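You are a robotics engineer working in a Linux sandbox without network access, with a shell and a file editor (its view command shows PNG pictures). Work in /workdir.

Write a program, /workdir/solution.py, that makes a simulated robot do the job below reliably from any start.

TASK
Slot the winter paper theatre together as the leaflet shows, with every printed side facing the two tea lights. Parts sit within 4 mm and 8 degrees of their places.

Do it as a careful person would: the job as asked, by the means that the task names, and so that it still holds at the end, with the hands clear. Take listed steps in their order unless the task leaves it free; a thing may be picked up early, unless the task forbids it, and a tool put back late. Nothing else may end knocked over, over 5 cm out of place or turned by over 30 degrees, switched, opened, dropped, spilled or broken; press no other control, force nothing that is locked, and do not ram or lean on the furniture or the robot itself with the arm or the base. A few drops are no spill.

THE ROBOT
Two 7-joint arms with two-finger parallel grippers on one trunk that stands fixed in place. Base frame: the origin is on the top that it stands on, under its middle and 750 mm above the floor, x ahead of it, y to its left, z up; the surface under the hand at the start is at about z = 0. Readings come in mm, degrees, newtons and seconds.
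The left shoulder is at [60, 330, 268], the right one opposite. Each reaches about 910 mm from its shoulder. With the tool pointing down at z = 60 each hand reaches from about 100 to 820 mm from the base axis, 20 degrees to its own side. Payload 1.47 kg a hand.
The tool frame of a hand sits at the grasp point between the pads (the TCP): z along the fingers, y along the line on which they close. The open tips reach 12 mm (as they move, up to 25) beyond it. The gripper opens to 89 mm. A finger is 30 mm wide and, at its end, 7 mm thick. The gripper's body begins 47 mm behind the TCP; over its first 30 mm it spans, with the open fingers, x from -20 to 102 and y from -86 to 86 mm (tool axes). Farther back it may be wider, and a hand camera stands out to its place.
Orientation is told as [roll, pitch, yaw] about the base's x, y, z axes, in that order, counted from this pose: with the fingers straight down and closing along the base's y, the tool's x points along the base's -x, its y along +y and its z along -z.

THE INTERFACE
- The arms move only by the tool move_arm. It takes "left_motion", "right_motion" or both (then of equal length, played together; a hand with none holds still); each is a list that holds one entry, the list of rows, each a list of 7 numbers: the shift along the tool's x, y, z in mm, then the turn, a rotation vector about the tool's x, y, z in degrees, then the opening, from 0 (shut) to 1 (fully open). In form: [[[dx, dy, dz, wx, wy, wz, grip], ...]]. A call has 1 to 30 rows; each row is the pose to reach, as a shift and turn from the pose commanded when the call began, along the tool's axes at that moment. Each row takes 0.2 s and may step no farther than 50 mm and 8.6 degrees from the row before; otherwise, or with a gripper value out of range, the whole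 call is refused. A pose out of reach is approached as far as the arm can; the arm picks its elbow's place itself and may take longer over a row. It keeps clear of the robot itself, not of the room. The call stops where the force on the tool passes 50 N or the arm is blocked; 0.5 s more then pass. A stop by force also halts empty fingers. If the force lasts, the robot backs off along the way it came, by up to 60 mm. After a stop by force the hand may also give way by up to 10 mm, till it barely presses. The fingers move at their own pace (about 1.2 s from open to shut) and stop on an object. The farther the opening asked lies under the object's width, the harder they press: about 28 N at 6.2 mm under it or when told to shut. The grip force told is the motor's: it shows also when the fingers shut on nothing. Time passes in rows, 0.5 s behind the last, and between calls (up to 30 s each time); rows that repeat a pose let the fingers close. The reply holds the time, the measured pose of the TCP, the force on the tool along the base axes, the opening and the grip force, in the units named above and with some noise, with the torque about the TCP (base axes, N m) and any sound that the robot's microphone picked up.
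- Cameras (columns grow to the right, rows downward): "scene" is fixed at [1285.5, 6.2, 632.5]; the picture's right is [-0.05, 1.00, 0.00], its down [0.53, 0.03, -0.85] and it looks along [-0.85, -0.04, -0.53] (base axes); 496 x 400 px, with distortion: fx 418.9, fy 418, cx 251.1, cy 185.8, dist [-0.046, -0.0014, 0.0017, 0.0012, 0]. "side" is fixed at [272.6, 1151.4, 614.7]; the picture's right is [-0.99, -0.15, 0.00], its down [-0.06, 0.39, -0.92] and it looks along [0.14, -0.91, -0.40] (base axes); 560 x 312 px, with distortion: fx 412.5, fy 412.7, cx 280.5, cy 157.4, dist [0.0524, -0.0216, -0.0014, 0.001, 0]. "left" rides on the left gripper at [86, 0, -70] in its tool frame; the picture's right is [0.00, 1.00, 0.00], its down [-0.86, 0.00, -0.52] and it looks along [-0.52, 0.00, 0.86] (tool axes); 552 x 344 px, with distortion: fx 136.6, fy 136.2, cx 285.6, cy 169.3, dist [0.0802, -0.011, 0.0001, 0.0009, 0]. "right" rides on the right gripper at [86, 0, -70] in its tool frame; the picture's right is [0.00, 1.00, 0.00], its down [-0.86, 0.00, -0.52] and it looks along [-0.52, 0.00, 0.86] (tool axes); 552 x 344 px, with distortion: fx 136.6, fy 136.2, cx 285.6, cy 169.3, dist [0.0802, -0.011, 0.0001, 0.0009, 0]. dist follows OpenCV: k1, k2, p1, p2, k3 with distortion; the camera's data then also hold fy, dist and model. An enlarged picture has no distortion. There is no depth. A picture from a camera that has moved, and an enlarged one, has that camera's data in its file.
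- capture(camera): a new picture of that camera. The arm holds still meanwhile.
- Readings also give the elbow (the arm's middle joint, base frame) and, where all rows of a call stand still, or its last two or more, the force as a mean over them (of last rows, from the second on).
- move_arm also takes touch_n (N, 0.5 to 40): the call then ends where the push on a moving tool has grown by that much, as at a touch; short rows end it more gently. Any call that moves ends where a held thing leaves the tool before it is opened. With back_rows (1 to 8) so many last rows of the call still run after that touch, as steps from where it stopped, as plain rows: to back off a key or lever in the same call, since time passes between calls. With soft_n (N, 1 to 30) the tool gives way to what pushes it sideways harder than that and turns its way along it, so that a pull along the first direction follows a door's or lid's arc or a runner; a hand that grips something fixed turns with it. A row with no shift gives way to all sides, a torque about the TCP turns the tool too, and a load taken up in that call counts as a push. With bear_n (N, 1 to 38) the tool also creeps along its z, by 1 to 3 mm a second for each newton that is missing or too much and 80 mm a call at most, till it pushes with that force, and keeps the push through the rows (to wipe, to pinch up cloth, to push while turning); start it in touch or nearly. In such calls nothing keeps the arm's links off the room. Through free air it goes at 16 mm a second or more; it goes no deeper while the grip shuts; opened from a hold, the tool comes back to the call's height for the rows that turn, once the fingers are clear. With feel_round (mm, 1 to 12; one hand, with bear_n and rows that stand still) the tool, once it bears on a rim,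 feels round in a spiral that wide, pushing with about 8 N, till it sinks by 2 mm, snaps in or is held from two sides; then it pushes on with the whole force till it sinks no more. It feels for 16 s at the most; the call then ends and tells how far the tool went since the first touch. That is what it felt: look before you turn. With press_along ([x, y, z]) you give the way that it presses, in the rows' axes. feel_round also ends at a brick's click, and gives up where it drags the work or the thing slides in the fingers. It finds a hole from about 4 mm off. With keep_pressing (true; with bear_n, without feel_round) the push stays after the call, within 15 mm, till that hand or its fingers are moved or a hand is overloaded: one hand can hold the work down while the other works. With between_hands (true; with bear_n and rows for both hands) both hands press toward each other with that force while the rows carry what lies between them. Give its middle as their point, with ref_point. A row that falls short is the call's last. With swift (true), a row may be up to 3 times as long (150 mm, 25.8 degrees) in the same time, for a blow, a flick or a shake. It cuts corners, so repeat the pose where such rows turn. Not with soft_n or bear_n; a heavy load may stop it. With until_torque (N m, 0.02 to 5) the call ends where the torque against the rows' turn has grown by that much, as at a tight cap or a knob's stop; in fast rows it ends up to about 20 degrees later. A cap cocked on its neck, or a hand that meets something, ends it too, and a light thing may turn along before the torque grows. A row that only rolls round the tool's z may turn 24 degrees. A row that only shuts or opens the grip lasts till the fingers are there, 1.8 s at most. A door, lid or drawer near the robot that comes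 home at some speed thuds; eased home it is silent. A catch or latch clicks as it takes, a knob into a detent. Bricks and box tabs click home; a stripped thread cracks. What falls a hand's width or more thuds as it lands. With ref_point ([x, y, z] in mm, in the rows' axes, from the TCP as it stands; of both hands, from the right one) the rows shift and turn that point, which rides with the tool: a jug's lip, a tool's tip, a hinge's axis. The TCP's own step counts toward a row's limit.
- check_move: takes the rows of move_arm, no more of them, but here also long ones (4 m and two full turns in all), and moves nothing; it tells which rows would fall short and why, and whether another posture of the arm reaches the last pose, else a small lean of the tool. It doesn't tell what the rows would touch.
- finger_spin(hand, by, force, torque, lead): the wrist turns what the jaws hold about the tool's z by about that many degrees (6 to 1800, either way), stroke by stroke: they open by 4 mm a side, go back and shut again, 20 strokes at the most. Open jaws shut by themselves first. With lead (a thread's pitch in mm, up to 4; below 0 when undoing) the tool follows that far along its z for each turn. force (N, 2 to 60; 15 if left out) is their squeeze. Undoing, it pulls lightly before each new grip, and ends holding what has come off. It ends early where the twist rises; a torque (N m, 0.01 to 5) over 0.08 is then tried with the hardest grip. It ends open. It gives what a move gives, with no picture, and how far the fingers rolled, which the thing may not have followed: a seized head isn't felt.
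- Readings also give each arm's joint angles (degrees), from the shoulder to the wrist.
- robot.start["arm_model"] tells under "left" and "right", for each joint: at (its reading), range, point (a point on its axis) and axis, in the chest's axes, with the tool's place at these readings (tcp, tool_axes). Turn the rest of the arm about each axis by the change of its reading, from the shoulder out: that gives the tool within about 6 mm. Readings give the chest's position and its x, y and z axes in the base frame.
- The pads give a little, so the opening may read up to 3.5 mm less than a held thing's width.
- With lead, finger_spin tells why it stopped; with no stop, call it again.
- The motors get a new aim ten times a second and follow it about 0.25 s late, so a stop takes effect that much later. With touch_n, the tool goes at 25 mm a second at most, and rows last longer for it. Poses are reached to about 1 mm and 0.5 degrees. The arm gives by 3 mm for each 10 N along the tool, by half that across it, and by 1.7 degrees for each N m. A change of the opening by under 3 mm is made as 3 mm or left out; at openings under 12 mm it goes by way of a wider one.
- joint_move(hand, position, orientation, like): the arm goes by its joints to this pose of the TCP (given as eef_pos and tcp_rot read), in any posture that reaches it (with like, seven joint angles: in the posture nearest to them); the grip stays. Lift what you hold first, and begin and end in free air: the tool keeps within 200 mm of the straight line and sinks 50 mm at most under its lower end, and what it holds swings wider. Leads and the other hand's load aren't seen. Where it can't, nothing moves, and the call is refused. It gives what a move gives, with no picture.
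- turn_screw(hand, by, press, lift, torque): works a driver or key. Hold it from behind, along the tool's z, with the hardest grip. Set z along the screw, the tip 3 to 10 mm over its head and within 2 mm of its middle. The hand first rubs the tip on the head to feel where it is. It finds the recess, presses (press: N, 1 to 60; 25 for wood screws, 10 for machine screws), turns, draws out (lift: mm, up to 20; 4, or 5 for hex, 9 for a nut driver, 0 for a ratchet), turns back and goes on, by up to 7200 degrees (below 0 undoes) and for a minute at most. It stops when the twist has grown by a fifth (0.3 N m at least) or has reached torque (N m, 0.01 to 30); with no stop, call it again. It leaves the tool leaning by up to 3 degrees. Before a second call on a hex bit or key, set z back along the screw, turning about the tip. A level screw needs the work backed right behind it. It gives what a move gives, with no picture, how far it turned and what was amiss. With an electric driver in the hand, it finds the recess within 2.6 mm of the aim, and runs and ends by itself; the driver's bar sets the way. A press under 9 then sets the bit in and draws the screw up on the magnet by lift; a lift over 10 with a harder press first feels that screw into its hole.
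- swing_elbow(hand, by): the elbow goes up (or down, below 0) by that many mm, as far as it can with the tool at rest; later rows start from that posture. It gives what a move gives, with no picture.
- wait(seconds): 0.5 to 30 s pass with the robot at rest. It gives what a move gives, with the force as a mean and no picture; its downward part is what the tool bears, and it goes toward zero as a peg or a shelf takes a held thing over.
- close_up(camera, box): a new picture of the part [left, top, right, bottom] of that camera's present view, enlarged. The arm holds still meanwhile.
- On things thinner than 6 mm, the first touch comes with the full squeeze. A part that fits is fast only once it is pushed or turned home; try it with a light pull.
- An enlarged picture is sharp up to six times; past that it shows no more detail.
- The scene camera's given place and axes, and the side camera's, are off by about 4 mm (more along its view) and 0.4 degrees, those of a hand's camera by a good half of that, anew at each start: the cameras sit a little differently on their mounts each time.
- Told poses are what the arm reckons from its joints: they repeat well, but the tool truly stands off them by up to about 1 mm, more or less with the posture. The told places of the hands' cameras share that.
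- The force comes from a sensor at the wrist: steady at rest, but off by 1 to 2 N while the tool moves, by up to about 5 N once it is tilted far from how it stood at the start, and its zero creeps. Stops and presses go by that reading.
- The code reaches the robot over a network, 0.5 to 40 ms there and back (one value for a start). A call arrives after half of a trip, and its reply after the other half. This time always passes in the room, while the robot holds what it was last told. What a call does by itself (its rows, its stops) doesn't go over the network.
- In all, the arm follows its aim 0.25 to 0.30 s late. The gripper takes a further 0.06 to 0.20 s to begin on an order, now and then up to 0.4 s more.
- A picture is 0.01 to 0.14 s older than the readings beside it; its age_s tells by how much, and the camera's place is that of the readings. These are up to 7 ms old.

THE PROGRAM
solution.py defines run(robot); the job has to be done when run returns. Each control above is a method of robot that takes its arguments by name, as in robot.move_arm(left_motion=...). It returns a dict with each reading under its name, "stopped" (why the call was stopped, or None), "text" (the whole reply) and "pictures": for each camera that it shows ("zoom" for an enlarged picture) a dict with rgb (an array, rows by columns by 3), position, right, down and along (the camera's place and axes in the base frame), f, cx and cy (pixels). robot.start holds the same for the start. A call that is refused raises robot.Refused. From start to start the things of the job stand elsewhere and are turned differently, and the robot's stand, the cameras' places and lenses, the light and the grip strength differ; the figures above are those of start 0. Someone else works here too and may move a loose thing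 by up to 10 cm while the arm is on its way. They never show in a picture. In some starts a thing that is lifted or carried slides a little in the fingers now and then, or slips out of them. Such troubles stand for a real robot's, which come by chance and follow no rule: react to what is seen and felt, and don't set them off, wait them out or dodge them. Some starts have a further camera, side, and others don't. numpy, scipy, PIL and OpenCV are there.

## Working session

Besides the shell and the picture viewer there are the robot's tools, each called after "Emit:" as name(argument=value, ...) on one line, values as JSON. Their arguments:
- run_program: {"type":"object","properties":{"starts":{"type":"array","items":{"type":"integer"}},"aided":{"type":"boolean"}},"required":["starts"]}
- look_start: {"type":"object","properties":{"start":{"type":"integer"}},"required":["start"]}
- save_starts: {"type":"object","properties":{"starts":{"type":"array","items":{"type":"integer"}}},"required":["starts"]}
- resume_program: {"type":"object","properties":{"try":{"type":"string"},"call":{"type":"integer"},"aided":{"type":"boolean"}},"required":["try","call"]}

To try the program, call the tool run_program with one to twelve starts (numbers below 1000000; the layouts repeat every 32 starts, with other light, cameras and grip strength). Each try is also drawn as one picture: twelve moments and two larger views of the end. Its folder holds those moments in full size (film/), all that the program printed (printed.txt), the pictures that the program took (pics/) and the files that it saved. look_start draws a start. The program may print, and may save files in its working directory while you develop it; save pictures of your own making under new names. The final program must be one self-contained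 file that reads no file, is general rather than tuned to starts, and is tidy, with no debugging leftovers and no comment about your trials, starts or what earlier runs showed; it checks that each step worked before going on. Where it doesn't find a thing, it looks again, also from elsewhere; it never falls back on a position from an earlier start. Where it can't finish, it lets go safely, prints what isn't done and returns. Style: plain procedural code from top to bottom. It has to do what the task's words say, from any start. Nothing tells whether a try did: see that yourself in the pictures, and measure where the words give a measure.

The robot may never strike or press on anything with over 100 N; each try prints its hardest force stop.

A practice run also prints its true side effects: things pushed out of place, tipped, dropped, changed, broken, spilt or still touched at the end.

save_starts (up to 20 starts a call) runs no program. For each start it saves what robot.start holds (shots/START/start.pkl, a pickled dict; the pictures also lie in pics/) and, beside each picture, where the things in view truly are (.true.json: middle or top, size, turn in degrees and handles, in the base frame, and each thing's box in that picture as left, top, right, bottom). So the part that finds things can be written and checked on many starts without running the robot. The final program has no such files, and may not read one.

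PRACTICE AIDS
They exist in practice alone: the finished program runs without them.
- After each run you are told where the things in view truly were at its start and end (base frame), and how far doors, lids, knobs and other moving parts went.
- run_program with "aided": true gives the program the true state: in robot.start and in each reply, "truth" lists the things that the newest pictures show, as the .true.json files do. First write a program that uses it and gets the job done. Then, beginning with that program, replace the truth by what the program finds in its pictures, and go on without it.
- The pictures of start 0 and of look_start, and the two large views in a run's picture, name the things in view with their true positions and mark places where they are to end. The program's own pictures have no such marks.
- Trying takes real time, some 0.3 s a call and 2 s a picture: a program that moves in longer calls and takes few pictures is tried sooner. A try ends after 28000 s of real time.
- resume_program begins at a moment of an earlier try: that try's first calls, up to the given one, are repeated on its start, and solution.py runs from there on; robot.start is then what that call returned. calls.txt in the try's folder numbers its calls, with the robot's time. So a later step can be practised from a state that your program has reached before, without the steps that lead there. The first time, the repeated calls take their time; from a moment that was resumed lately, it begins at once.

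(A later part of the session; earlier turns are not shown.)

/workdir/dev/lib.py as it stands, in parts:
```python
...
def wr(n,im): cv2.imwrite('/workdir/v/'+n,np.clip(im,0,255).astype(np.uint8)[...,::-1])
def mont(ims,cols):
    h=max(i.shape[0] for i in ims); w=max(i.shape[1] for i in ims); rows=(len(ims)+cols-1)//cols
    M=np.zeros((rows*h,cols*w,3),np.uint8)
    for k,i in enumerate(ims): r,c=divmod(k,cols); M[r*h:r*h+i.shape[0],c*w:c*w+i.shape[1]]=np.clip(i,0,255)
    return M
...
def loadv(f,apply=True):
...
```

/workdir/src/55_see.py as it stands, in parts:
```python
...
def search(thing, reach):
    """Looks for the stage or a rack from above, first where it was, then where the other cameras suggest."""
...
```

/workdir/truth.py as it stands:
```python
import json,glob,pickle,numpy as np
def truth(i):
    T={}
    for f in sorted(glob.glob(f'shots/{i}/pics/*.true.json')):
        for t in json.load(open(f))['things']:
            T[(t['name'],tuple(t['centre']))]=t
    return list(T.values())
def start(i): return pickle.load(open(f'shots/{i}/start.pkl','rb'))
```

```bash
cd /workdir && cat src/60_job.py; cat dev/debug.py; cat build.sh; cat dev/lib.py; cat dev/mkres.py
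```

```text
# ---------------------------------------------------------------- choosing how to hold a part

def finger_pose(x, height, yaw, tilt, width, slide=0):
    """The tool's pose in a part's frame, with the lowest corner of the finger tips at that height."""
    lift = 15.5 * abs(np.sin(np.radians(tilt)))
    return pose(x, 0, height + lift, yaw) @ pose(slide, pitch=tilt) @ pose(z=tip_reach(width)) @ DOWN


def grasps_of(name):
    """The ways to hold the part, as the tool's poses in the part's frame, and a cost for each. The sleigh and the
    tea lights belong so close to the curtain that the hand leans away from it, with the jaws closing along it."""
    grip = PARTS[name]["grip"]
    if name in LIGHTS:
        ways = [(finger_pose(0, grip, 90, tilt, 37, slide), abs(tilt + 20) / 5)
                for tilt, slide in ((-15, -6), (-20, -4), (-28, 0), (-36, 3), (-45, 5))]
    elif name == "sleigh":
        along_its_ends = pose(1, 0, 25, pitch=-10) @ pose(z=-25)
        ways = [(along_its_ends @ finger_pose(0, grip, 90, tilt, 39, slide), abs(tilt + 20) / 3)
                for tilt, slide in ((-15, -4), (-20, 0), (-26, 2), (-34, 4))]
    else:
        ways = [(finger_pose(x, grip, yaw, tilt, 3), abs(tilt) / 3 + abs(x) / 8)
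                for yaw in ([0] if name in COMBS else [0, 180]) for x in (span(25, 25) if name in PANELS else [0])
                for tilt in (span(14, 7) if name in COMBS else span(30, 10))]
    return [grasp for grasp, _ in ways], np.array([cost for _, cost in ways])


def turns_of(name):
    """The turns that leave the part looking the same."""
    return [pose(yaw=turn) for turn in range(0, 360, 20 if name in LIGHTS else 180 if name in COMBS else 360)]


def rise_over(support, frame):
    """How far a part at `frame` must rise to pass over what stands on that support."""
    tops = [each[2, 3] + each[3, 2] for name, (stands_on, _) in state["parts"].items() if stands_on == support
            for each in part_boxes(name, part_pose(name))]
    return max(60, max(tops, default=0) + 18 - frame[2, 3])


def rooms_at(name, place, hands, grasps):
    """For each hand, grasp and turn of the part, the clearance on the way straight down to it at that place."""
    frame = state["poses"][place[0]] @ place[1]
    tools = [frame @ turn @ grasp for grasp in grasps for turn in turns_of(name)]
    return np.reshape([comfort(hand, tools, PARTS[name]["jaws"][0], rise_over(place[0], frame),
                               part_boxes(name, frame), name) for hand in hands], (len(hands), len(grasps), -1))


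def resting_places(name):
    """The free places in the racks where the part can be set down to be taken up otherwise."""
    free = [card for other, card in CARDS.items() if other == name or state["parts"][other][0] == "stage"]
    if name in LIGHTS:
        return [(card["rack"], raised(card["in_rack"], 8)) for card in free]
    return [(card["rack"], card["in_rack"] @ pose(yaw=turn)) for card in free for turn in (0, 180)
            if card["foot"] >= CARDS[name]["foot"]]


def merits(taking, placing, costs):
    """For each hand and grasp, how well it suits both ends of a carry; 0 or less where it does not."""
    room = np.minimum(taking.max(2), placing.max(2))
    return np.where(room > 0, (np.minimum(room, 28) + np.minimum(room, 80) / 100) * (1 - costs / 28), room)


def plan(name):
    """How to carry the part next: the merit, the hand, the grasp, the part's turn where it stands, and the place to
    carry it to. That is its place on the stage or, where no one grasp serves, a resting place."""
    grasps, costs = grasps_of(name)
    goal = "stage", PARTS[name]["on_stage"]
    taking, placing = (rooms_at(name, place, HANDS, grasps) for place in (state["parts"][name], goal))
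    first_leg = merits(taking, placing, costs)
    best = first_leg.max(), first_leg, goal
    for rest in resting_places(name) if best[0] < 7 < min(taking.max(), placing.max()) * 2 else []:
        resting = rooms_at(name, rest, HANDS, grasps)
        first_leg = merits(taking, resting, costs)
        merit = min(first_leg.max(), merits(resting, placing, costs).max()) / 2
        best = (merit, first_leg, rest) if merit > max(best[0], 0) else best
    hand, grasp = np.unravel_index(best[1].argmax(), best[1].shape)
    return best[0], HANDS[hand], grasps[grasp], turns_of(name)[taking[hand, grasp].argmax()], best[2]


# ---------------------------------------------------------------- handling one part

def still_there(hand, thing, reach):
    """Measures the thing afresh from where the hand is; tells if it is within `reach` of where it was."""
    if thing in LIGHTS:
        return (state["parts"][thing][0] == hand
                or measure_light(look(hand, around(state["poses"][thing], 36)), thing))
    middle = state["poses"][thing] @ pose(40 * (thing == "panel rack"))
    return measure(look(hand, around(middle, 150)), thing, reach)


def approach(hand, support, local, rise, near):
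    """Brings the tool to `near` above its pose `local` on the support, by way of `rise` above it. Where the support
    is not as it was, the hand goes up again and looks for it, and this tells False."""
    def target(height):
        return raised(state["poses"][support] @ local, height)

    if not bring(hand, target(rise)):
        raise Unfinished(f"the way to the {support} is not clear")
    if still_there(hand, support, 8):
        stopped = glide(hand, target(near + 10), 5, touch_n=6)
        if still_there(hand, support, 6) and not stopped:
            glide(hand, target(near), 5)
            return True
        glide(hand, raised(tool_pose(hand), (target(rise) - tool_pose(hand))[2, 3]))
    if not (search_light(support) if support in LIGHTS else search(support, 120)):
        raise Unfinished(f"the {support} cannot be found")
    return False


def holds(hand, name):
    return grip_width(hand) > PARTS[name]["jaws"][1] + 1.3


def take(name, hand, grasp):
    """Takes the part up from where it stands; tells if the hand holds it."""
    part, (support, local) = PARTS[name], state["parts"][name]
    rise = rise_over(support, part_pose(name))
    set_grip(hand, part["jaws"][0])
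    if not approach(hand, support, local @ grasp, rise, part["height"] - part["grip"] + 4):
        return False
    if not glide(hand, part_pose(name) @ grasp, 4, touch_n=6):
        set_grip(hand, part["jaws"][1])
        print("   gripped", untwist(inv(part_pose(name) @ grasp) @ tool_pose(hand)).round(1), grip_width(hand), state["reading"][hand + "_finger_force"])  # debug
        if holds(hand, name):
            # The jaws centre the part between them and turn a card flat to their pads.
            miss = untwist(inv(tool_pose(hand)) @ part_pose(name) @ grasp)
            state["parts"][name] = (hand, twist(miss * [1, 0, 1, 0, 1, 0]) @ inv(grasp))
        else:
            set_grip(hand, part["jaws"][0])
    glide(hand, raised(tool_pose(hand), 14), 3)
    glide(hand, raised(tool_pose(hand), rise - 14))
    tell(hand, name, "lifted")  # debug
    if state["parts"][name][0] == hand and not holds(hand, name): raise Unfinished(f"the {name} has fallen at lift")  # debug
    return state["parts"][name][0] == hand


def measure_in_hand(hand, name):
    """Corrects how the sleigh lies in the jaws, by the edges of its tab and runner."""
    face = pose(y=-1.5, roll=90)
    edges = np.concatenate([outline(line, np.array([1, 0, 0]) / 20, 1.5) for line in (
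        [(-18, 12, 0), (-10, 12, 0), (-10, 2, 0)], [(-8, 0, 0), (8, 0, 0)], [(10, 2, 0), (10, 12, 0), (16, 12, 0)])])
    view = look(hand, at(part_pose(name), grid([-30, 30], [0], [-15, 40])))
    frame, _ = search_edges(view, part_pose(name) @ face, edges, 8, 12)
    frame = fit_edges(view, frame, edges, (9, 9, 1e-3, 1e-3, 1e-3, 9))
    print("   in hand", untwist(inv(part_pose(name)) @ frame @ inv(face)).round(1), round(borne_out(view, frame, edges), 2)); draw(view, frame, edges)  # debug
    if borne_out(view, frame, edges) > 0.5:
        state["parts"][name] = (hand, inv(tool_pose(hand)) @ frame @ inv(face))


def lower(hand, seat, sink):
    """Lowers the held part to its seat, and bears lightly on it where it catches; tells if it got there."""
    if glide(hand, raised(seat, -1.5), 1, touch_n=3.5) and 1.5 < (tool_pose(hand) - seat)[2, 3]:
        call("move_arm", **{hand + "_motion": [[[0, 0, 0, 0, 0, 0, state["grips"][hand]]] * 14]}, bear_n=4,
             press_along=(-tool_pose(hand)[2, :3]).tolist())
        print("   bore")  # debug
    print("   lowered", untwist(inv(seat) @ tool_pose(hand)).round(1), "short", round((tool_pose(hand) - seat)[2, 3], 1), state["reading"][hand + "_wrist_force"])  # debug
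    return (tool_pose(hand) - seat)[2, 3] < 0.6 * sink


def trial_shifts(name, support):
    """The shifts (x, y) from its place at which a part is tried, one after the other."""
    if support == "stage" and name == COMBS[0]:
        return (0, 5), (2, 5), (-2, 5)
    if support == "stage" and PARTS[name]["on_stage"][2, 3] > 100:
        return (0, 0), (0, 3), (0, -3), (2, 0), (-2, 0), (0, 5), (0, -5)
    return (0, 0), (0, 1.8), (0, -1.8), (2.5, 0), (-2.5, 0)


def put(name, support, local):
    """Sets the held part into that place and lets go; tells if it sits there."""
    (hand, held), part = state["parts"][name], PARTS[name]
    rise = rise_over(support, state["poses"][support] @ local)
    shifts = trial_shifts(name, support)
    for _ in range(4):
        rooms = rooms_at(name, (support, local), [hand], [inv(held)])[0, 0]
        if rooms.max() < -3:
            return False
        local = local @ turns_of(name)[rooms.argmax()]
        if approach(hand, support, pose(*shifts[0]) @ local @ inv(held), rise, part["sink"] + 5):
            break
    else:
        return False
    tell(hand, name, "near"); own(hand, name, "near")  # debug
    for shift in shifts:
        if not holds(hand, name):
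            raise Unfinished(f"the {name} has fallen")
        if name == "sleigh":
            measure_in_hand(hand, name)
        seat = state["poses"][support] @ pose(*shift) @ local @ inv(state["parts"][name][1])
        if shift != shifts[0] or name == "sleigh":
            glide(hand, raised(seat, part["sink"] + 5), 5)
        if lower(hand, seat, part["sink"]) and holds(hand, name):
            break
        tell(hand, name, "stuck")  # debug
        glide(hand, raised(seat, part["sink"] + 5), 3)
    else:
        glide(hand, raised(seat, rise))
        return False
    backward = state["poses"][support][:3, 1]
    if local[2, 3] > 100 and shift[1]:
        glide(hand, pose(*backward * -shift[1]) @ tool_pose(hand), 1)
    set_grip(hand, part["jaws"][2])
    state["parts"][name] = (support, local)
    if support == "stage" and name in PANELS:
        glide(hand, pose(*backward * 10) @ tool_pose(hand), 1)
    glide(hand, raised(tool_pose(hand), 30), 8)
    glide(hand, raised(tool_pose(hand), rise - 30))
    tell(hand, name, "placed"); leans()  # debug
    return True


def lean_back(name):
    """Tips a standing panel to the back of its slot's play."""
    for _ in range(3):
        _, hand, grasp, _, _ = plan(name)
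        rise = rise_over("stage", part_pose(name))
        set_grip(hand, 22)
        if approach(hand, "stage", state["parts"][name][1] @ raised(grasp, 10), rise, 14):
            if not glide(hand, raised(part_pose(name) @ grasp, 10), 2, touch_n=4):
                set_grip(hand, 14)
                glide(hand, pose(*state["poses"]["stage"][:3, 1] * 10.5) @ tool_pose(hand), 1)
            glide(hand, raised(tool_pose(hand), 20), 8)
            glide(hand, raised(tool_pose(hand), rise - 30))
            return


def install(name):
    """Brings the part from where it stands to its place on the stage."""
    if name not in state["parts"] and not search_light(name):
        raise Unfinished(f"the {name} cannot be found")
    for _ in range(6):
        merit, hand, grasp, turn, place = plan(name)
        print(name, hand, "merit", round(merit), "grasp", untwist(grasp @ DOWN).round(), "to", place[0], place[1][:2, 3])  # debug
        if merit <= -3:
            raise Unfinished(f"no hand reaches both the {name} and its place")
        origin = state["parts"][name] = state["parts"][name][0], state["parts"][name][1] @ turn
        if take(name, hand, grasp) and not put(name, *place):
            if not put(name, *origin):
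                break
            for panel in PANELS if name == COMBS[0] else []:
                lean_back(panel)
        if state["parts"][name][0] == "stage":
            return
    raise Unfinished(f"the {name} does not go into its place")


def run(robot):
    start = robot.start
    state.update(robot=robot, reading=start, poses={}, corrections={}, grips=dict.fromkeys(HANDS, 1.0),
                 parts={name: (card["rack"], card["in_rack"]) for name, card in CARDS.items()},
                 cameras={name: as_view(picture) for name, picture in start["pictures"].items()},
                 arms={hand: {"chest": np.array(start["chest position"], float),
                              **{key: np.array(value, float) for key, value in start["arm_model"][hand].items()}}
                       for hand in HANDS})
    for hand in HANDS:
        state["cameras"][hand]["pose"] = inv(tool_pose(hand)) @ state["cameras"][hand]["pose"]
    try:
        survey()
        for name in PARTS:
            checkpoint(name)  # debug
            soft_install(name)  # debug
            continue  # debug
            install(name)
        outcome = "done"
    except Unfinished as reason:
        outcome = f"Not done: {reason}"
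    for hand in HANDS:
        park(hand)
    print(outcome)
    finale()  # debug


import pickle as _pk, time as _time
np.set_printoptions(precision=2, suppress=True, linewidth=200)
_OFF = {"deer": np.array([-2, 0, 0]), "fox": np.array([3.3, 0, 0]), "sleigh": np.array([1.3, 0, 0])}
_N = [0]; _call = call; _CALLS = [0]; _TRUTH = {}
_NAMES = {"cottage": "cottage", "deer": "deer", "fox": "fox", "snowman": "snowman", "sleigh": "sleigh", "night sky": "night sky", "hill": "hill", "forest": "forest", "icicles": "icicle", "curtain": "curtain", "first comb": "comb", "second comb": "comb", "moon crest": "moon", "star crest": "star", "first tea light": "light", "second tea light": "light"}
def call(control, **a):
    _CALLS[0] += 1
    r = _call(control, **a)
    if r.get("stopped") and "as much as was asked" not in str(r["stopped"]): print("   STOP", control, r["stopped"])
    if r.get("sound") or "sound" in r.get("text", ""): print("   SOUND", [l for l in r["text"].splitlines() if "sound" in l])
    if "truth" in r: _TRUTH["last"] = r["truth"]
    return r
def draw(view, frame, edges, tag=""):
    im = np.clip(view["rgb"], 0, 255).astype(np.uint8).copy()
    for u, v in zip(*project(view, at(frame, edges[:, 0]))):
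        if abs(u) < 3000 and abs(v) < 3000: cv2.circle(im, (int(round(u * 8)), int(round(v * 8))), 5, (255, 0, 0), -1, cv2.LINE_AA, 3)
    cv2.imwrite(f"fit{_CALLS[0]:04d}{tag}.jpg", im[..., ::-1])
def tell(hand, name, tag):
    if "truth" not in state["robot"].start and not _TRUTH: return
    F = part_pose(name); h = 35 if name in LIGHTS else CARDS[name]["height"]; c = at(F, [0, 0, h / 2])
    view = look("scene", at(F, grid([-90, 90], [-90, 90], [-20, h + 30])))
    if tag in ("near", "stuck", "lifted"): keep(f"{name}_scene_{tag}", view, hand=hand, name=name)
    L = [t for t in _TRUTH.get("last", []) if _NAMES[name] in t["name"]]
    if not L: print("   [", tag, "not in truth ] w", grip_width(hand), "call", _CALLS[0]); return
    t = min(L, key=lambda t: norm(t["centre"] - c))
    print("   [", tag, at(inv(F), t["centre"]).round(1) - [0, 0, h / 2] - _OFF.get(name, 0), "yaw", round((t["yaw"] - yaw_of(F) + 180) % 360 - 180), "tilt", t["tilt"], "] w", grip_width(hand), "call", _CALLS[0])
def checkpoint(name):
    print("==", name, "call", _CALLS[0], "t", state["reading"]["clock"])
    _pk.dump({k: v for k, v in state.items() if k not in ("robot", "reading")} | {"cameras": {k: {**v, "rgb": v["rgb"].astype(np.uint8)[..., :1] * 0} for k, v in state["cameras"].items()}}, open(f"state_{name.replace(' ', '_')}.pkl", "wb"))

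def _stage_truth():
    look("scene", at(state["poses"]["stage"], grid([-110, 110], [-110, 110], [0, 170])))
    T = _TRUTH.get("last", []); s = [t for t in T if "stage" in t["name"]]
    if not s: return {}
    F = pose(*s[0]["centre"][:2], 0, yaw_of(state["poses"]["stage"])); out = {}
    for n in PARTS:
        if state["parts"].get(n, ("",))[0] in ("stage",) + HANDS:
            c = at(PARTS[n]["on_stage"], [0, 0, (35 if n in LIGHTS else CARDS[n]["height"]) / 2]); L = [t for t in T if _NAMES[n] in t["name"]]
            if L:
                t = min(L, key=lambda t: norm(at(inv(F), t["centre"]) - c)); out[n] = (at(inv(F), t["centre"]) - c - _OFF.get(n, 0), t["tilt"], (t["yaw"] - s[0]["yaw"] + 180) % 360 - 180)
    return out
def leans():
    if not _TRUTH: return
    print("   leans", " ".join(f"{n.replace(' ', '')[:6]}:{d[1]:.1f}/{t}" for n, (d, t, _) in _stage_truth().items() if n in list(PARTS)[4:13]))
def finale():
    if not _TRUTH: return
    T = _stage_truth(); bad = {n: (d.round(1).tolist(), t, y) for n, (d, t, y) in T.items() if n != "moon crest" and (norm(d) > 2.5 or t > 3 or (n in CARDS and n not in COMBS and abs(y) > 3))}
    print("FINALE t", state["reading"]["clock"], "calls", _CALLS[0], "seen", len(T), "worst", round(max([norm(d) for d, _, _ in T.values()], default=0), 1), "odd", bad, _FAILS,)
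_PICS = []
def keep(tag, view, **more):
    _pk.dump(dict(tag=tag, view={**view, "rgb": cv2.imencode(".png", view["rgb"].astype(np.uint8))[1]}, state={k: state[k] for k in ("poses", "parts", "grips", "corrections")}, reading={k: v for k, v in state["reading"].items() if k not in ("pictures", "truth")}, truth=_TRUTH.get("last"), **more), open(f"v{_CALLS[0]:04d}_{tag.replace(' ', '_')}.pkl", "wb"))
def own(hand, name, tag):
    F = part_pose(name); w = 22 if name in LIGHTS else CARDS[name]["width"] / 2; h = 35 if name in LIGHTS else CARDS[name]["height"]
    keep(f"{name}_{tag}", look(hand, at(F, grid([-w - 8, w + 8], [-10, 10], [-10, h]))), hand=hand, name=name)
_measure = measure
def measure(view, thing, reach):
    keep("m_" + thing, view); return _measure(view, thing, reach)

_FAILS = []
def soft_install(name):
  for _ in range(3):
    origin = state["parts"].get(name)
    try: install(name); return
    except Unfinished as e:
        print("UNFINISHED", e); _FAILS.append(str(e))
        if "fallen" not in str(e) and "no hand" not in str(e): raise
        if "no hand" in str(e): return
        hand = state["parts"][name][0]; state["parts"][name] = origin; glide(hand, raised(tool_pose(hand), 120)); park(hand)
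        F = part_pose(name); keep(f"{name}_fallen", look("scene", around(F, 200)), name=name); h = PARTS[name]["height"]
        L = [t for t in _TRUTH.get("last", []) if _NAMES[name] in t["name"]]
        print("   fallen at", [(at(inv(F), t["centre"]).round() - [0, 0, h / 2], t["yaw"] - round(yaw_of(F)), t["tilt"]) for t in L])
        if not any(t["tilt"] < 8 and norm(at(inv(F), t["centre"]) - [0, 0, h / 2]) < 6 for t in L) and name not in LIGHTS: return
#!/bin/bash
cd /workdir
if [ "$1" = final ]; then cat src/*.py | grep -v '# debug$' > solution.py; else cat src/*.py dev/debug.py $1 > solution.py; fi
python -m py_compile solution.py && wc -l solution.py
import glob,re,sys,pickle,time
sys.path.insert(0,'/workdir')
exec(''.join(open(f).read() for f in sorted(glob.glob('/workdir/src/*.py'))))
from truth import truth,start
np.set_printoptions(precision=2,suppress=True,linewidth=200)
def tru(i):
    L=truth(i); T={t['name']:t for t in L}; fr=lambda n:pose(*T[n]['centre'][:2],0,T[n]['yaw'])
    return {'stage':fr('theatre stage'),'figure rack':fr('card cottage')@pose(35,23.5),'panel rack':fr('forest panel')@pose(0,-40),'lights':[np.array(t['centre'])-[0,0,17.5] for t in L if 'light' in t['name']]}
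def diff(A,B): d=inv(A)@B; return np.r_[d[:2,3],yaw_of(d)]
def wr(n,im): cv2.imwrite('/workdir/v/'+n,np.clip(im,0,255).astype(np.uint8)[...,::-1])
def mont(ims,cols):
    h=max(i.shape[0] for i in ims); w=max(i.shape[1] for i in ims); rows=(len(ims)+cols-1)//cols
    M=np.zeros((rows*h,cols*w,3),np.uint8)
    for k,i in enumerate(ims): r,c=divmod(k,cols); M[r*h:r*h+i.shape[0],c*w:c*w+i.shape[1]]=np.clip(i,0,255)
    return M
def dots(im,view,P,col,r=1):
    for u,v in zip(*project(view,P)):
        if abs(u)<3000 and abs(v)<3000: cv2.circle(im,(int(round(u*8)),int(round(v*8))),int(r*8),col,-1,cv2.LINE_AA,3)
def loadv(f,apply=True):
    d=pickle.load(open(f,'rb')); v=d['view']
    if v['rgb'].ndim<3: v['rgb']=cv2.imdecode(v['rgb'],1)
    v['rgb']=v['rgb'].astype(np.float32)
    if apply:
        if state.get('_run')!=f.rsplit('/',1)[0]:
            g=sorted(glob.glob(f.rsplit('/',1)[0]+'/state_*.pkl'))
            if g: state.update(pickle.load(open(g[0],'rb')),_run=f.rsplit('/',1)[0])
        state.update(d['state'],reading=d['reading'])
    return d,v
def draw(*a,**k): pass
keep=tell=own=leans=draw
"""usage: mkres.py run_dir view_pkl_or_state extra.py -> solution.py resuming with that state"""
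import sys,pickle,base64,glob,subprocess
run,src,extra=sys.argv[1:4]
S=pickle.load(open(sorted(glob.glob(f'runs/{run}/state_*.pkl'))[0],'rb'))
d=pickle.load(open(glob.glob(f'runs/{run}/{src}*')[0],'rb')); S.update(d.get('state',d) if 'view' in d else d)
pickle.dump(S,open('/workdir/dev/resume_state.pkl','wb'))
import zlib
b=base64.b64encode(zlib.compress(pickle.dumps(S))).decode()
t=''.join(open(f).read() for f in sorted(glob.glob('src/*.py')))+open('dev/debug.py').read()
t+=f'\nimport base64 as _b,zlib as _z\ndef restore(robot):\n    state.update(_pk.loads(_z.decompress(_b.b64decode("{b}"))),robot=robot); call("wait",seconds=0.5)\n'+open(extra).read()
open('solution.py','w').write(t); print(len(t))
```

```bash
cd /workdir && ls runs | tail -30; for d in runs/016_*; do echo "#### $d"; grep -E "fallen at|UNFINISHED|FINALE|STOP|SOUND" $d/printed.txt | cut -c1-260; done
```

```text
004_start0
005_start1
006_start0
007_start0
008_start0
009_start0
010_start3
011_start3
011_start35
011_start7
012_start3
013_start0
013_start11
013_start3
013_start8
014_start3
015_start1
015_start6
016_start1
016_start12
016_start13
016_start14
016_start18
016_start19
016_start2
016_start4
016_start5
016_start6
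016_start7
016_start9
#### runs/016_start1
UNFINISHED the night sky does not go into its place
FINALE t 409.2 calls 265 seen 5 worst 710.1 odd {'night sky': ([-106.2, -654.2, 255.0], 1, -166.0)} ['the night sky does not go into its place']
#### runs/016_start12
   STOP move_arm stopped in row 4 (right hand): the held thing left the tool; the commanded pose is now the measured one
UNFINISHED the moon crest has fallen at lift
   fallen at []
FINALE t 814.6 calls 557 seen 15 worst 1.7 odd {} ['the moon crest has fallen at lift']
#### runs/016_start13
   STOP move_arm stopped in row 4 (left hand): the held thing left the tool; the commanded pose is now the measured one
UNFINISHED the snowman has fallen at lift
   fallen at [(array([-0. , -1. ,  0.5]), 0.0, 0)]
UNFINISHED the forest does not go into its place
FINALE t 537.2 calls 352 seen 7 worst 454.2 odd {'forest': ([-237.2, -289.8, 257.0], 0, -12.0)} ['the snowman has fallen at lift', 'the forest does not go into its place']
#### runs/016_start14
FINALE t 825.3 calls 557 seen 15 worst 4.1 odd {'first comb': ([-0.1, 4.1, 0.0], 0, -90.0), 'second comb': ([-0.0, 3.4, 0.0], 0, 90.0), 'star crest': ([-0.1, 3.2, 0.5], 0, 0.0)} []
#### runs/016_start18
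   STOP joint_move stopped (left hand): the held thing left the tool; the commanded pose is now the measured one
UNFINISHED the cottage has fallen
   fallen at [(array([-130.,    9.,  -35.]), 20.0, 90)]
   STOP move_arm stopped in row 6 (right hand): the held thing left the tool; the commanded pose is now the measured one
UNFINISHED the forest has fallen at lift
   fallen at [(array([ 1.,  5., -1.]), 0.0, 4)]
UNFINISHED the sleigh does not go into its place
FINALE t 809.6 calls 549 seen 12 worst 642.1 odd {'sleigh': ([389.7, -381.0, 339.5], 18, -72.0)} ['the cottage has fallen', 'the forest has fallen at lift', 'the sleigh does not go into its place']
#### runs/016_start19
   STOP move_arm stopped in row 4 (right hand): the held thing left the tool; the commanded pose is now the measured one
UNFINISHED the night sky has fallen at lift
   fallen at [(array([ -1.,  59., -48.]), 0.0, 92)]
UNFINISHED the forest does not go into its place
FINALE t 489.1 calls 322 seen 6 worst 430.9 odd {'forest': ([218.8, 269.7, 255.0], 1, 1.0)} ['the night sky has fallen at lift', 'the forest does not go into its place']
#### runs/016_start2
   STOP joint_move stopped (right hand): the held thing left the tool; the commanded pose is now the measured one
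UNFINISHED the hill has fallen
   fallen at [(array([38., 20.,  6.]), 12.0, 17)]
UNFINISHED the curtain does not go into its place
FINALE t 572.1 calls 384 seen 8 worst 550.5 odd {'curtain': ([329.4, 350.3, 268.0], 18, -35.0)} ['the hill has fallen', 'the curtain does not go into its place']
#### runs/016_start4
   STOP joint_move stopped (left hand): the held thing left the tool; the commanded pose is now the measured one
UNFINISHED the fox has fallen
   fallen at [(array([-151.,  -12.,  -27.]), -114.0, 90)]
   STOP move_arm stopped in row 4 (right hand): the held thing left the tool; the commanded pose is now the measured one
UNFINISHED the night sky has fallen at lift
   fallen at [(array([ -1.,  60., -48.]), -1.0, 92)]
   STOP move_arm stopped in row 5 (right hand): the held thing left the tool; the commanded pose is now the measured one
UNFINISHED the hill has fallen at lift
   fallen at [(array([-0., 22.,  1.]), 0.0, 24)]
   STOP move_arm stopped in row 4 (right hand): the held thing left the tool; the commanded pose is now the measured one
UNFINISHED the first comb has fallen at lift
   fallen at [(array([-0., 37., -1.]), 0.0, 0), (array([-0., -0., -1.]), 0.0, 1)]
UNFINISHED no hand reaches both the first comb and its place
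FINALE t 1748.1 calls 1054 seen 11 worst 131.5 odd {'curtain': ([-19.6, 19.4, 11.0], 15, 0.0), 'second comb': ([-2.6, 102.8, -82.0], 95, -75.0), 'star crest': ([-4.3, 11.9, -85.5], 17, -9.0)} ['the fox has fallen', 'the night sky has fallen at lift', 'the hill
#### runs/016_start5
   STOP move_arm stopped in row 4 (right hand): the held thing left the tool; the commanded pose is now the measured one
UNFINISHED the cottage has fallen at lift
   fallen at [(array([ -6.,  30., -18.]), 7.0, 81)]
UNFINISHED the hill does not go into its place
FINALE t 488.8 calls 314 seen 5 worst 457.7 odd {'hill': ([379.0, -16.7, 256.0], 0, 131.0)} ['the cottage has fallen at lift', 'the hill does not go into its place']
#### runs/016_start6
FINALE t 871.4 calls 589 seen 15 worst 1.0 odd {} []
#### runs/016_start7
   STOP move_arm stopped in row 4 (left hand): the held thing left the tool; the commanded pose is now the measured one
UNFINISHED the snowman has fallen at lift
   fallen at [(array([0. , 0. , 0.5]), 0.0, 0)]
   STOP joint_move stopped (right hand): the held thing left the tool; the commanded pose is now the measured one
UNFINISHED the curtain has fallen
   fallen at [(array([228.,  36., -22.]), 82.0, 47)]
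UNFINISHED no hand reaches both the second comb and its place
UNFINISHED the moon crest does not go into its place
FINALE t 1001.0 calls 688 seen 9 worst 4.5 odd {'hill': ([-0.4, -2.8, 0.0], 3, 0.0), 'first comb': ([-0.6, -2.0, 4.0], 8, -90.0)} ['the snowman has fallen at lift', 'the curtain has fallen', 'no hand reaches both the second comb and its place', 'the moon crest
#### runs/016_start9
   STOP move_arm stopped in row 4 (right hand): the held thing left the tool; the commanded pose is now the measured one
UNFINISHED the deer has fallen at lift
   fallen at [(array([-2., -1., -1.]), 0.0, 1)]
   STOP move_arm stopped in row 6 (right hand): the held thing left the tool; the commanded pose is now the measured one
UNFINISHED the first comb has fallen at lift
   fallen at [(array([-1., 38., -1.]), 0.0, 0), (array([-0.,  0., -1.]), 0.0, 0)]
   STOP move_arm stopped in row 17 (right hand): the held thing left the tool; the commanded pose is now the measured one
UNFINISHED the first tea light has fallen
   fallen at [(array([-318. , -143. ,   -4.5]), 128.0, 0), (array([ -36. , -500. ,    7.5]), 172.0, 0)]
UNFINISHED no hand reaches both the first tea light and its place
UNFINISHED no hand reaches both the second tea light and its place
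FINALE t 886.7 calls 611 seen 13 worst 1.3 odd {} ['the deer has fallen at lift', 'the first comb has fallen at lift', 'the first tea light has fallen', 'no hand reaches both the first tea light and its place', 'no hand reaches both the second tea light and it
```

```bash
cd /workdir; nproc; free -g; du -sh runs
```

```text
2
               total        used        free      shared  buff/cache   available
Mem:               3           0           3           0           0           3
Swap:              0           0           0
2.0G	runs
```

```bash
cd /workdir && for d in runs/016_start{4,5,9,13,19,7,12,18}; do echo "#### $d"; grep -E -B3 -A2 "left the tool" $d/printed.txt | cut -c1-200 | grep -vE "measure|UNFIN"; done | head -120; sed -n 100,112p runs/016_start5/calls.txt | cut -c1-250
```

```text
#### runs/016_start4
   gripped [ 0.7  0.2  0.1  0.2  0.1 -0.4] 2.8 25.4
   [ lifted [ 1.4 -0.1  0. ] yaw 0 tilt 0 ] w 2.8 call 155
--
   gripped [ 0.1 -0.5  0.3  0.1 -0.  -0.2] 2.8 24.5
   [ lifted [  -0.5   60.2 -148.6] yaw -1 tilt 92 ] w 0.0 call 212
--
   gripped [ 0.5  0.1  0.1  0.3 -0.3 -0.1] 2.8 25.0
   [ lifted [  -0.5   23.2 -107.6] yaw 0 tilt 24 ] w 0.0 call 228
--
   gripped [-0.2  0.  -0.4 -0.2 -0.1 -0.1] 2.8 25.7
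   [ lifted [  0.2  -0.6 -97.1] yaw 0 tilt 0 ] w 0.0 call 396
#### runs/016_start5
   gripped [-0.3 -0.   0.4 -0.1 -0.4  0.1] 2.7 19.7
   [ lifted [ -5.4  30.4 -99.6] yaw 7 tilt 81 ] w 0.0 call 95
#### runs/016_start9
   gripped [ 0.2  0.4  0.2 -0.2 -0.4  0.1] 2.9 25.2
   [ lifted [  0.1   0.9 -76.7] yaw 0 tilt 1 ] w 0.0 call 129
--
   gripped [-0.3 -0.1  0.3 -0.4 -0.   0.1] 2.9 25.5
   [ lifted [ -0.5   0.2 -60.6] yaw 0 tilt 0 ] w 0.0 call 363
--
   gripped [ 0.4  0.7  0.  -0.5 -0.1 -0.3] 35.1 11.9
   [ lifted [ 0.1  2.  -0.7] yaw 155 tilt 0 ] w 35.1 call 555
   recognise stage [-6.  6.  2.] 0.46
#### runs/016_start13
   gripped [-0.1  0.  -0.5  0.1  0.1  0. ] 2.7 25.2
   [ lifted [  0.6  -0.3 -74.6] yaw 0 tilt 0 ] w 0.0 call 180
#### runs/016_start19
   gripped [ 0.2  0.  -0.   0.3  0.   0.1] 2.8 18.3
   [ lifted [  -0.7   59.5 -143.7] yaw 0 tilt 92 ] w 0.0 call 207
#### runs/016_start7
   gripped [-0.3  0.2 -0.1  0.  -0.1  0.1] 2.7 25.7
   [ lifted [ -0.1   1.  -75.3] yaw 0 tilt 0 ] w 0.0 call 166
--
   gripped [-0.1  0.4  0.4  0.3 -0.3  0.2] 2.7 24.8
   [ lifted [ 0.2 -0.7 -0.4] yaw 0 tilt 1 ] w 2.7 call 325
#### runs/016_start12
   gripped [ 0.5  0.4  0.5 -0.4  0.2  0. ] 2.7 25.7
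   [ lifted not in truth ] w 0.0 call 431
#### runs/016_start18
   gripped [-0.1 -0.1  0.2  0.3  0.3 -0. ] 2.9 25.6
   [ lifted [-0.2 -0.4  0.6] yaw 0 tilt 0 ] w 2.9 call 86
--
   gripped [ 0.3 -0.  -0.1  0.1  0.2  0.1] 2.9 24.7
   [ lifted [   1.4    4.5 -130.3] yaw 0 tilt 4 ] w 0.0 call 253
100 166.4 s close_up
101 168.9 s move_arm
102 171.3 s joint_move
103 173.7 s joint_move
104 175.0 s wait
105 175.0 s close_up
106 178.2 s move_arm
107 178.2 s close_up
108 179.4 s move_arm
109 182.2 s move_arm
110 183.9 s move_arm
111 185.6 s move_arm
112 187.0 s move_arm
```

```bash
cd /workdir && for d in runs/016_*; do echo "#### $d"; grep -E "^==|\[ (lifted|near)" $d/printed.txt | python3 -c "
import sys,re
name=''
for l in sys.stdin:
    if l.startswith('=='): name=l.split('call')[0][3:]; continue
    m=re.search(r'\[ (\w+) \[(.*?)\] yaw (\S+) tilt (\S+) \] w (\S+)',l)
    if not m: continue
    d=[float(x) for x in m.group(2).split()]
    if max(abs(x) for x in d)>2.2 : print('  ',name,l.strip())
"; done
```

```text
#### runs/016_start1
   night sky  [ lifted [  0.5  -1.  -14. ] yaw 0 tilt 1 ] w 2.9 call 196
   night sky  [ near [ -0.1   0.4 -13.8] yaw 0 tilt 1 ] w 2.9 call 203
   night sky  [ near [  0.6  -0.8 -14.2] yaw 0 tilt 1 ] w 2.9 call 236
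#### runs/016_start12
   night sky  [ lifted [ 0.8 -0.1 -4.3] yaw 0 tilt 0 ] w 2.7 call 234
   night sky  [ near [ 0.9 -0.3 -4.2] yaw -1 tilt 0 ] w 2.7 call 242
#### runs/016_start13
   snowman  [ lifted [  0.6  -0.3 -74.6] yaw 0 tilt 0 ] w 0.0 call 180
   forest  [ lifted [ -0.4  -0.7 -10.8] yaw 0 tilt 0 ] w 2.7 call 282
   forest  [ near [  0.2   0.3 -11.2] yaw 0 tilt 0 ] w 2.7 call 290
   forest  [ near [  0.2   0.1 -10.5] yaw 0 tilt 0 ] w 2.7 call 323
#### runs/016_start14
   sleigh  [ lifted [-3.  -0.   0.8] yaw 0 tilt 2 ] w 38.8 call 461
   first tea light  [ near [ 0.4 -2.7  0.4] yaw -17 tilt 0 ] w 35.7 call 517
#### runs/016_start18
   cottage  [ near [  54.  -197.   -52.8] yaw -49 tilt 90 ] w 0.0 call 95
   night sky  [ near [ 0.7 -0.2 -6.1] yaw 0 tilt 0 ] w 2.9 call 203
   hill  [ near [ 1.3 -0.  -7.5] yaw 0 tilt 0 ] w 2.9 call 232
   forest  [ lifted [   1.4    4.5 -130.3] yaw 0 tilt 4 ] w 0.0 call 253
   sleigh  [ near [-2.7 -0.   1.4] yaw 1 tilt 5 ] w 38.3 call 474
   sleigh  [ near [-0.3  0.2 -2.4] yaw 1 tilt 6 ] w 38.3 call 513
#### runs/016_start19
   night sky  [ lifted [  -0.7   59.5 -143.7] yaw 0 tilt 92 ] w 0.0 call 207
   forest  [ lifted [ -0.5  -0.5 -12.8] yaw 0 tilt 1 ] w 2.8 call 251
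   forest  [ near [ -0.2   0.8 -13.3] yaw 0 tilt 1 ] w 3.2 call 259
   forest  [ near [ -1.2   1.3 -12.9] yaw 0 tilt 1 ] w 2.8 call 293
#### runs/016_start2
   cottage  [ near [-2.4 -0.1  0. ] yaw 0 tilt 0 ] w 2.9 call 96
   hill  [ near [-161.6  205.   -12.6] yaw -66 tilt 17 ] w 0.0 call 231
   forest  [ near [ 0.  -0.2 -7.4] yaw 0 tilt 1 ] w 2.9 call 256
#### runs/016_start4
   fox  [ near [ -18.9 -135.2  -44.6] yaw 155 tilt 90 ] w 0.0 call 164
   night sky  [ lifted [  -0.5   60.2 -148.6] yaw -1 tilt 92 ] w 0.0 call 212
   hill  [ lifted [  -0.5   23.2 -107.6] yaw 0 tilt 24 ] w 0.0 call 228
   curtain  [ lifted [1.4 2.1 7.6] yaw 1 tilt 1 ] w 5.6 call 367
   curtain  [ near [1.2 2.2 7.8] yaw 1 tilt 1 ] w 5.6 call 375
   first comb  [ lifted [  0.2  -0.6 -97.1] yaw 0 tilt 0 ] w 0.0 call 396
   first comb  [ near [ 0.4 -0.1 -4.4] yaw 0 tilt 0 ] w 2.8 call 419
   first comb  [ near [ 0.3 -0.  -4.5] yaw 0 tilt 1 ] w 2.8 call 442
   first comb  [ near [-0.4  0.2 -3.1] yaw 1 tilt 0 ] w 2.8 call 801
#### runs/016_start5
   cottage  [ lifted [ -5.4  30.4 -99.6] yaw 7 tilt 81 ] w 0.0 call 95
   hill  [ near [ -0.4   0.1 -11.5] yaw 0 tilt 0 ] w 2.7 call 251
   hill  [ near [ -0.2   0.  -11.3] yaw 0 tilt 0 ] w 2.7 call 285
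#### runs/016_start6
   forest  [ near [ 0.8 -0.3 -6.4] yaw 0 tilt 1 ] w 2.9 call 302
   first tea light  [ lifted [ 1.1 -3.1 -0.5] yaw -107 tilt 0 ] w 35.6 call 538
#### runs/016_start7
   cottage  [ near [ 0.6  0.  -2.8] yaw 0 tilt 2 ] w 2.7 call 93
   snowman  [ lifted [ -0.1   1.  -75.3] yaw 0 tilt 0 ] w 0.0 call 166
   curtain  [ near [124.1  53.3 -40. ] yaw -79 tilt 47 ] w 0.0 call 335
#### runs/016_start9
   deer  [ lifted [  0.1   0.9 -76.7] yaw 0 tilt 1 ] w 0.0 call 129
   first comb  [ lifted [ -0.5   0.2 -60.6] yaw 0 tilt 0 ] w 0.0 call 363
   sleigh  [ near [-2.5 -1.   0.9] yaw 0 tilt 3 ] w 38.7 call 499
   first tea light  [ lifted [ 0.2 -2.8 -0.7] yaw -45 tilt 0 ] w 35.1 call 523
   first tea light  [ near [ -0.1  -1.8 -11. ] yaw 143 tilt 0 ] w 29.9 call 573
```

```bash
cd /workdir && sed -n 88,97p runs/016_start5/calls.txt; grep -n -B6 -A8 "left the tool" runs/016_start5/printed.txt | cut -c1-200; ls runs/016_start5 | head -50; sed -n 205,214p runs/016_start4/calls.txt;  sed -n 222,230p runs/016_start4/calls.txt; sed -n 247,255p runs/016_start18/calls.txt; sed -n 356,365p runs/016_start9/calls.txt
```

```text
88 151.0 s move_arm
89 151.0 s close_up
90 152.4 s move_arm
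91 154.9 s move_arm
92 156.7 s move_arm
93 158.4 s move_arm
94 159.6 s move_arm
95 159.6 s close_up
96 161.3 s move_arm
97 163.6 s joint_move
27-   light second tea light [523. 208.   3.] 0.72
28-== cottage call 79 t 135.8
29-cottage right merit 29 grasp [  0.   0.  57.   0.   0. 180.] to stage [22. 70.]
30-   measure figure rack [ 2.69 -0.92  0.79 -0.02] z 0.99 0.9 136 136
31-   measure figure rack [ 0.2  -0.05 -0.34  0.07] z 0.65 0.9 107 107
32-   gripped [-0.3 -0.   0.4 -0.1 -0.4  0.1] 2.7 19.7
33:   STOP move_arm stopped in row 4 (right hand): the held thing left the tool; the commanded pose is now the measured one
34-   [ lifted [ -5.4  30.4 -99.6] yaw 7 tilt 81 ] w 0.0 call 95
35-UNFINISHED the cottage has fallen at lift
36-   fallen at [(array([ -6.,  30., -18.]), 7.0, 81)]
37-== deer call 100 t 166.4
38-deer right merit 28 grasp [  0.   0.  51.   0.   0. 180.] to stage [-16.  40.]
39-   measure figure rack [-0.46 -0.41 -0.44  0.05] z 0.22 0.9 109 109
40-   measure figure rack [ 0.05  0.04 -0.3  -0.04] z -0.08 0.86 93 93
41-   gripped [-0.  -0.4 -0.1  0.2 -0.4 -0.4] 2.7 19.1
calls.txt
film
film.png
fit0011.jpg
fit0015.jpg
fit0021.jpg
fit0028.jpg
fit0034.jpg
fit0037.jpg
fit0040.jpg
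fit0043.jpg
fit0046.jpg
fit0049.jpg
fit0055.jpg
fit0058.jpg
fit0061.jpg
fit0064.jpg
fit0067.jpg
fit0070.jpg
fit0087.jpg
fit0089.jpg
fit0105.jpg
fit0107.jpg
fit0117.jpg
fit0119.jpg
fit0133.jpg
fit0135.jpg
fit0144.jpg
fit0146.jpg
fit0169.jpg
fit0171.jpg
fit0180.jpg
fit0182.jpg
fit0197.jpg
fit0199.jpg
fit0209.jpg
fit0211.jpg
fit0235.jpg
fit0237.jpg
fit0247.jpg
fit0249.jpg
fit0281.jpg
fit0283.jpg
pics
printed.txt
solution.py
state_cottage.pkl
state_deer.pkl
state_fox.pkl
state_hill.pkl
205 326.3 s move_arm
206 326.3 s close_up
207 327.6 s move_arm
208 329.8 s move_arm
209 331.5 s move_arm
210 333.3 s move_arm
211 334.6 s move_arm
212 334.6 s close_up
213 336.4 s move_arm
214 339.1 s joint_move
222 351.7 s close_up
223 352.9 s move_arm
224 355.1 s move_arm
225 356.9 s move_arm
226 358.6 s move_arm
227 360.1 s move_arm
228 360.1 s close_up
229 361.9 s move_arm
230 364.7 s joint_move
247 379.4 s close_up
248 381.0 s move_arm
249 383.2 s move_arm
250 384.9 s move_arm
251 386.7 s move_arm
252 388.3 s move_arm
253 388.4 s close_up
254 390.2 s move_arm
255 392.3 s joint_move
356 536.7 s move_arm
357 536.7 s close_up
358 538.2 s move_arm
359 539.7 s move_arm
360 541.5 s move_arm
361 543.1 s move_arm
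362 544.2 s move_arm
363 544.2 s close_up
364 546.0 s move_arm
365 547.3 s joint_move
```

```bash
cd /workdir && cat > dev/f1.py <<'E'
exec(open('dev/lib.py').read())
fs=sorted(glob.glob('runs/01[56]_*/*_fallen.pkl')); ims=[]
for f in fs:
    d,v=loadv(f); im=v['rgb'].copy().astype(np.uint8); cv2.putText(im,f[5:].replace('_fallen.pkl',''),(4,14),0,0.5,(255,0,0),1); ims.append(im); print(f,im.shape)
wr('a.png',mont(ims[:9],3)); wr('b.png',mont(ims[9:],3))
E
python dev/f1.py
```

```text
runs/016_start12/v0436_moon_crest_fallen.pkl (394, 496, 3)
runs/016_start13/v0185_snowman_fallen.pkl (394, 496, 3)
runs/016_start18/v0101_cottage_fallen.pkl (394, 496, 3)
runs/016_start18/v0257_forest_fallen.pkl (394, 496, 3)
runs/016_start19/v0211_night_sky_fallen.pkl (394, 496, 3)
runs/016_start2/v0237_hill_fallen.pkl (394, 496, 3)
runs/016_start4/v0170_fox_fallen.pkl (394, 496, 3)
runs/016_start4/v0216_night_sky_fallen.pkl (394, 496, 3)
runs/016_start4/v0232_hill_fallen.pkl (394, 496, 3)
runs/016_start4/v0400_first_comb_fallen.pkl (394, 496, 3)
runs/016_start5/v0100_cottage_fallen.pkl (394, 496, 3)
runs/016_start7/v0170_snowman_fallen.pkl (394, 496, 3)
runs/016_start7/v0341_curtain_fallen.pkl (394, 496, 3)
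runs/016_start9/v0134_deer_fallen.pkl (394, 496, 3)
runs/016_start9/v0367_first_comb_fallen.pkl (394, 496, 3)
runs/016_start9/v0578_first_tea_light_fallen.pkl (394, 496, 3)
```

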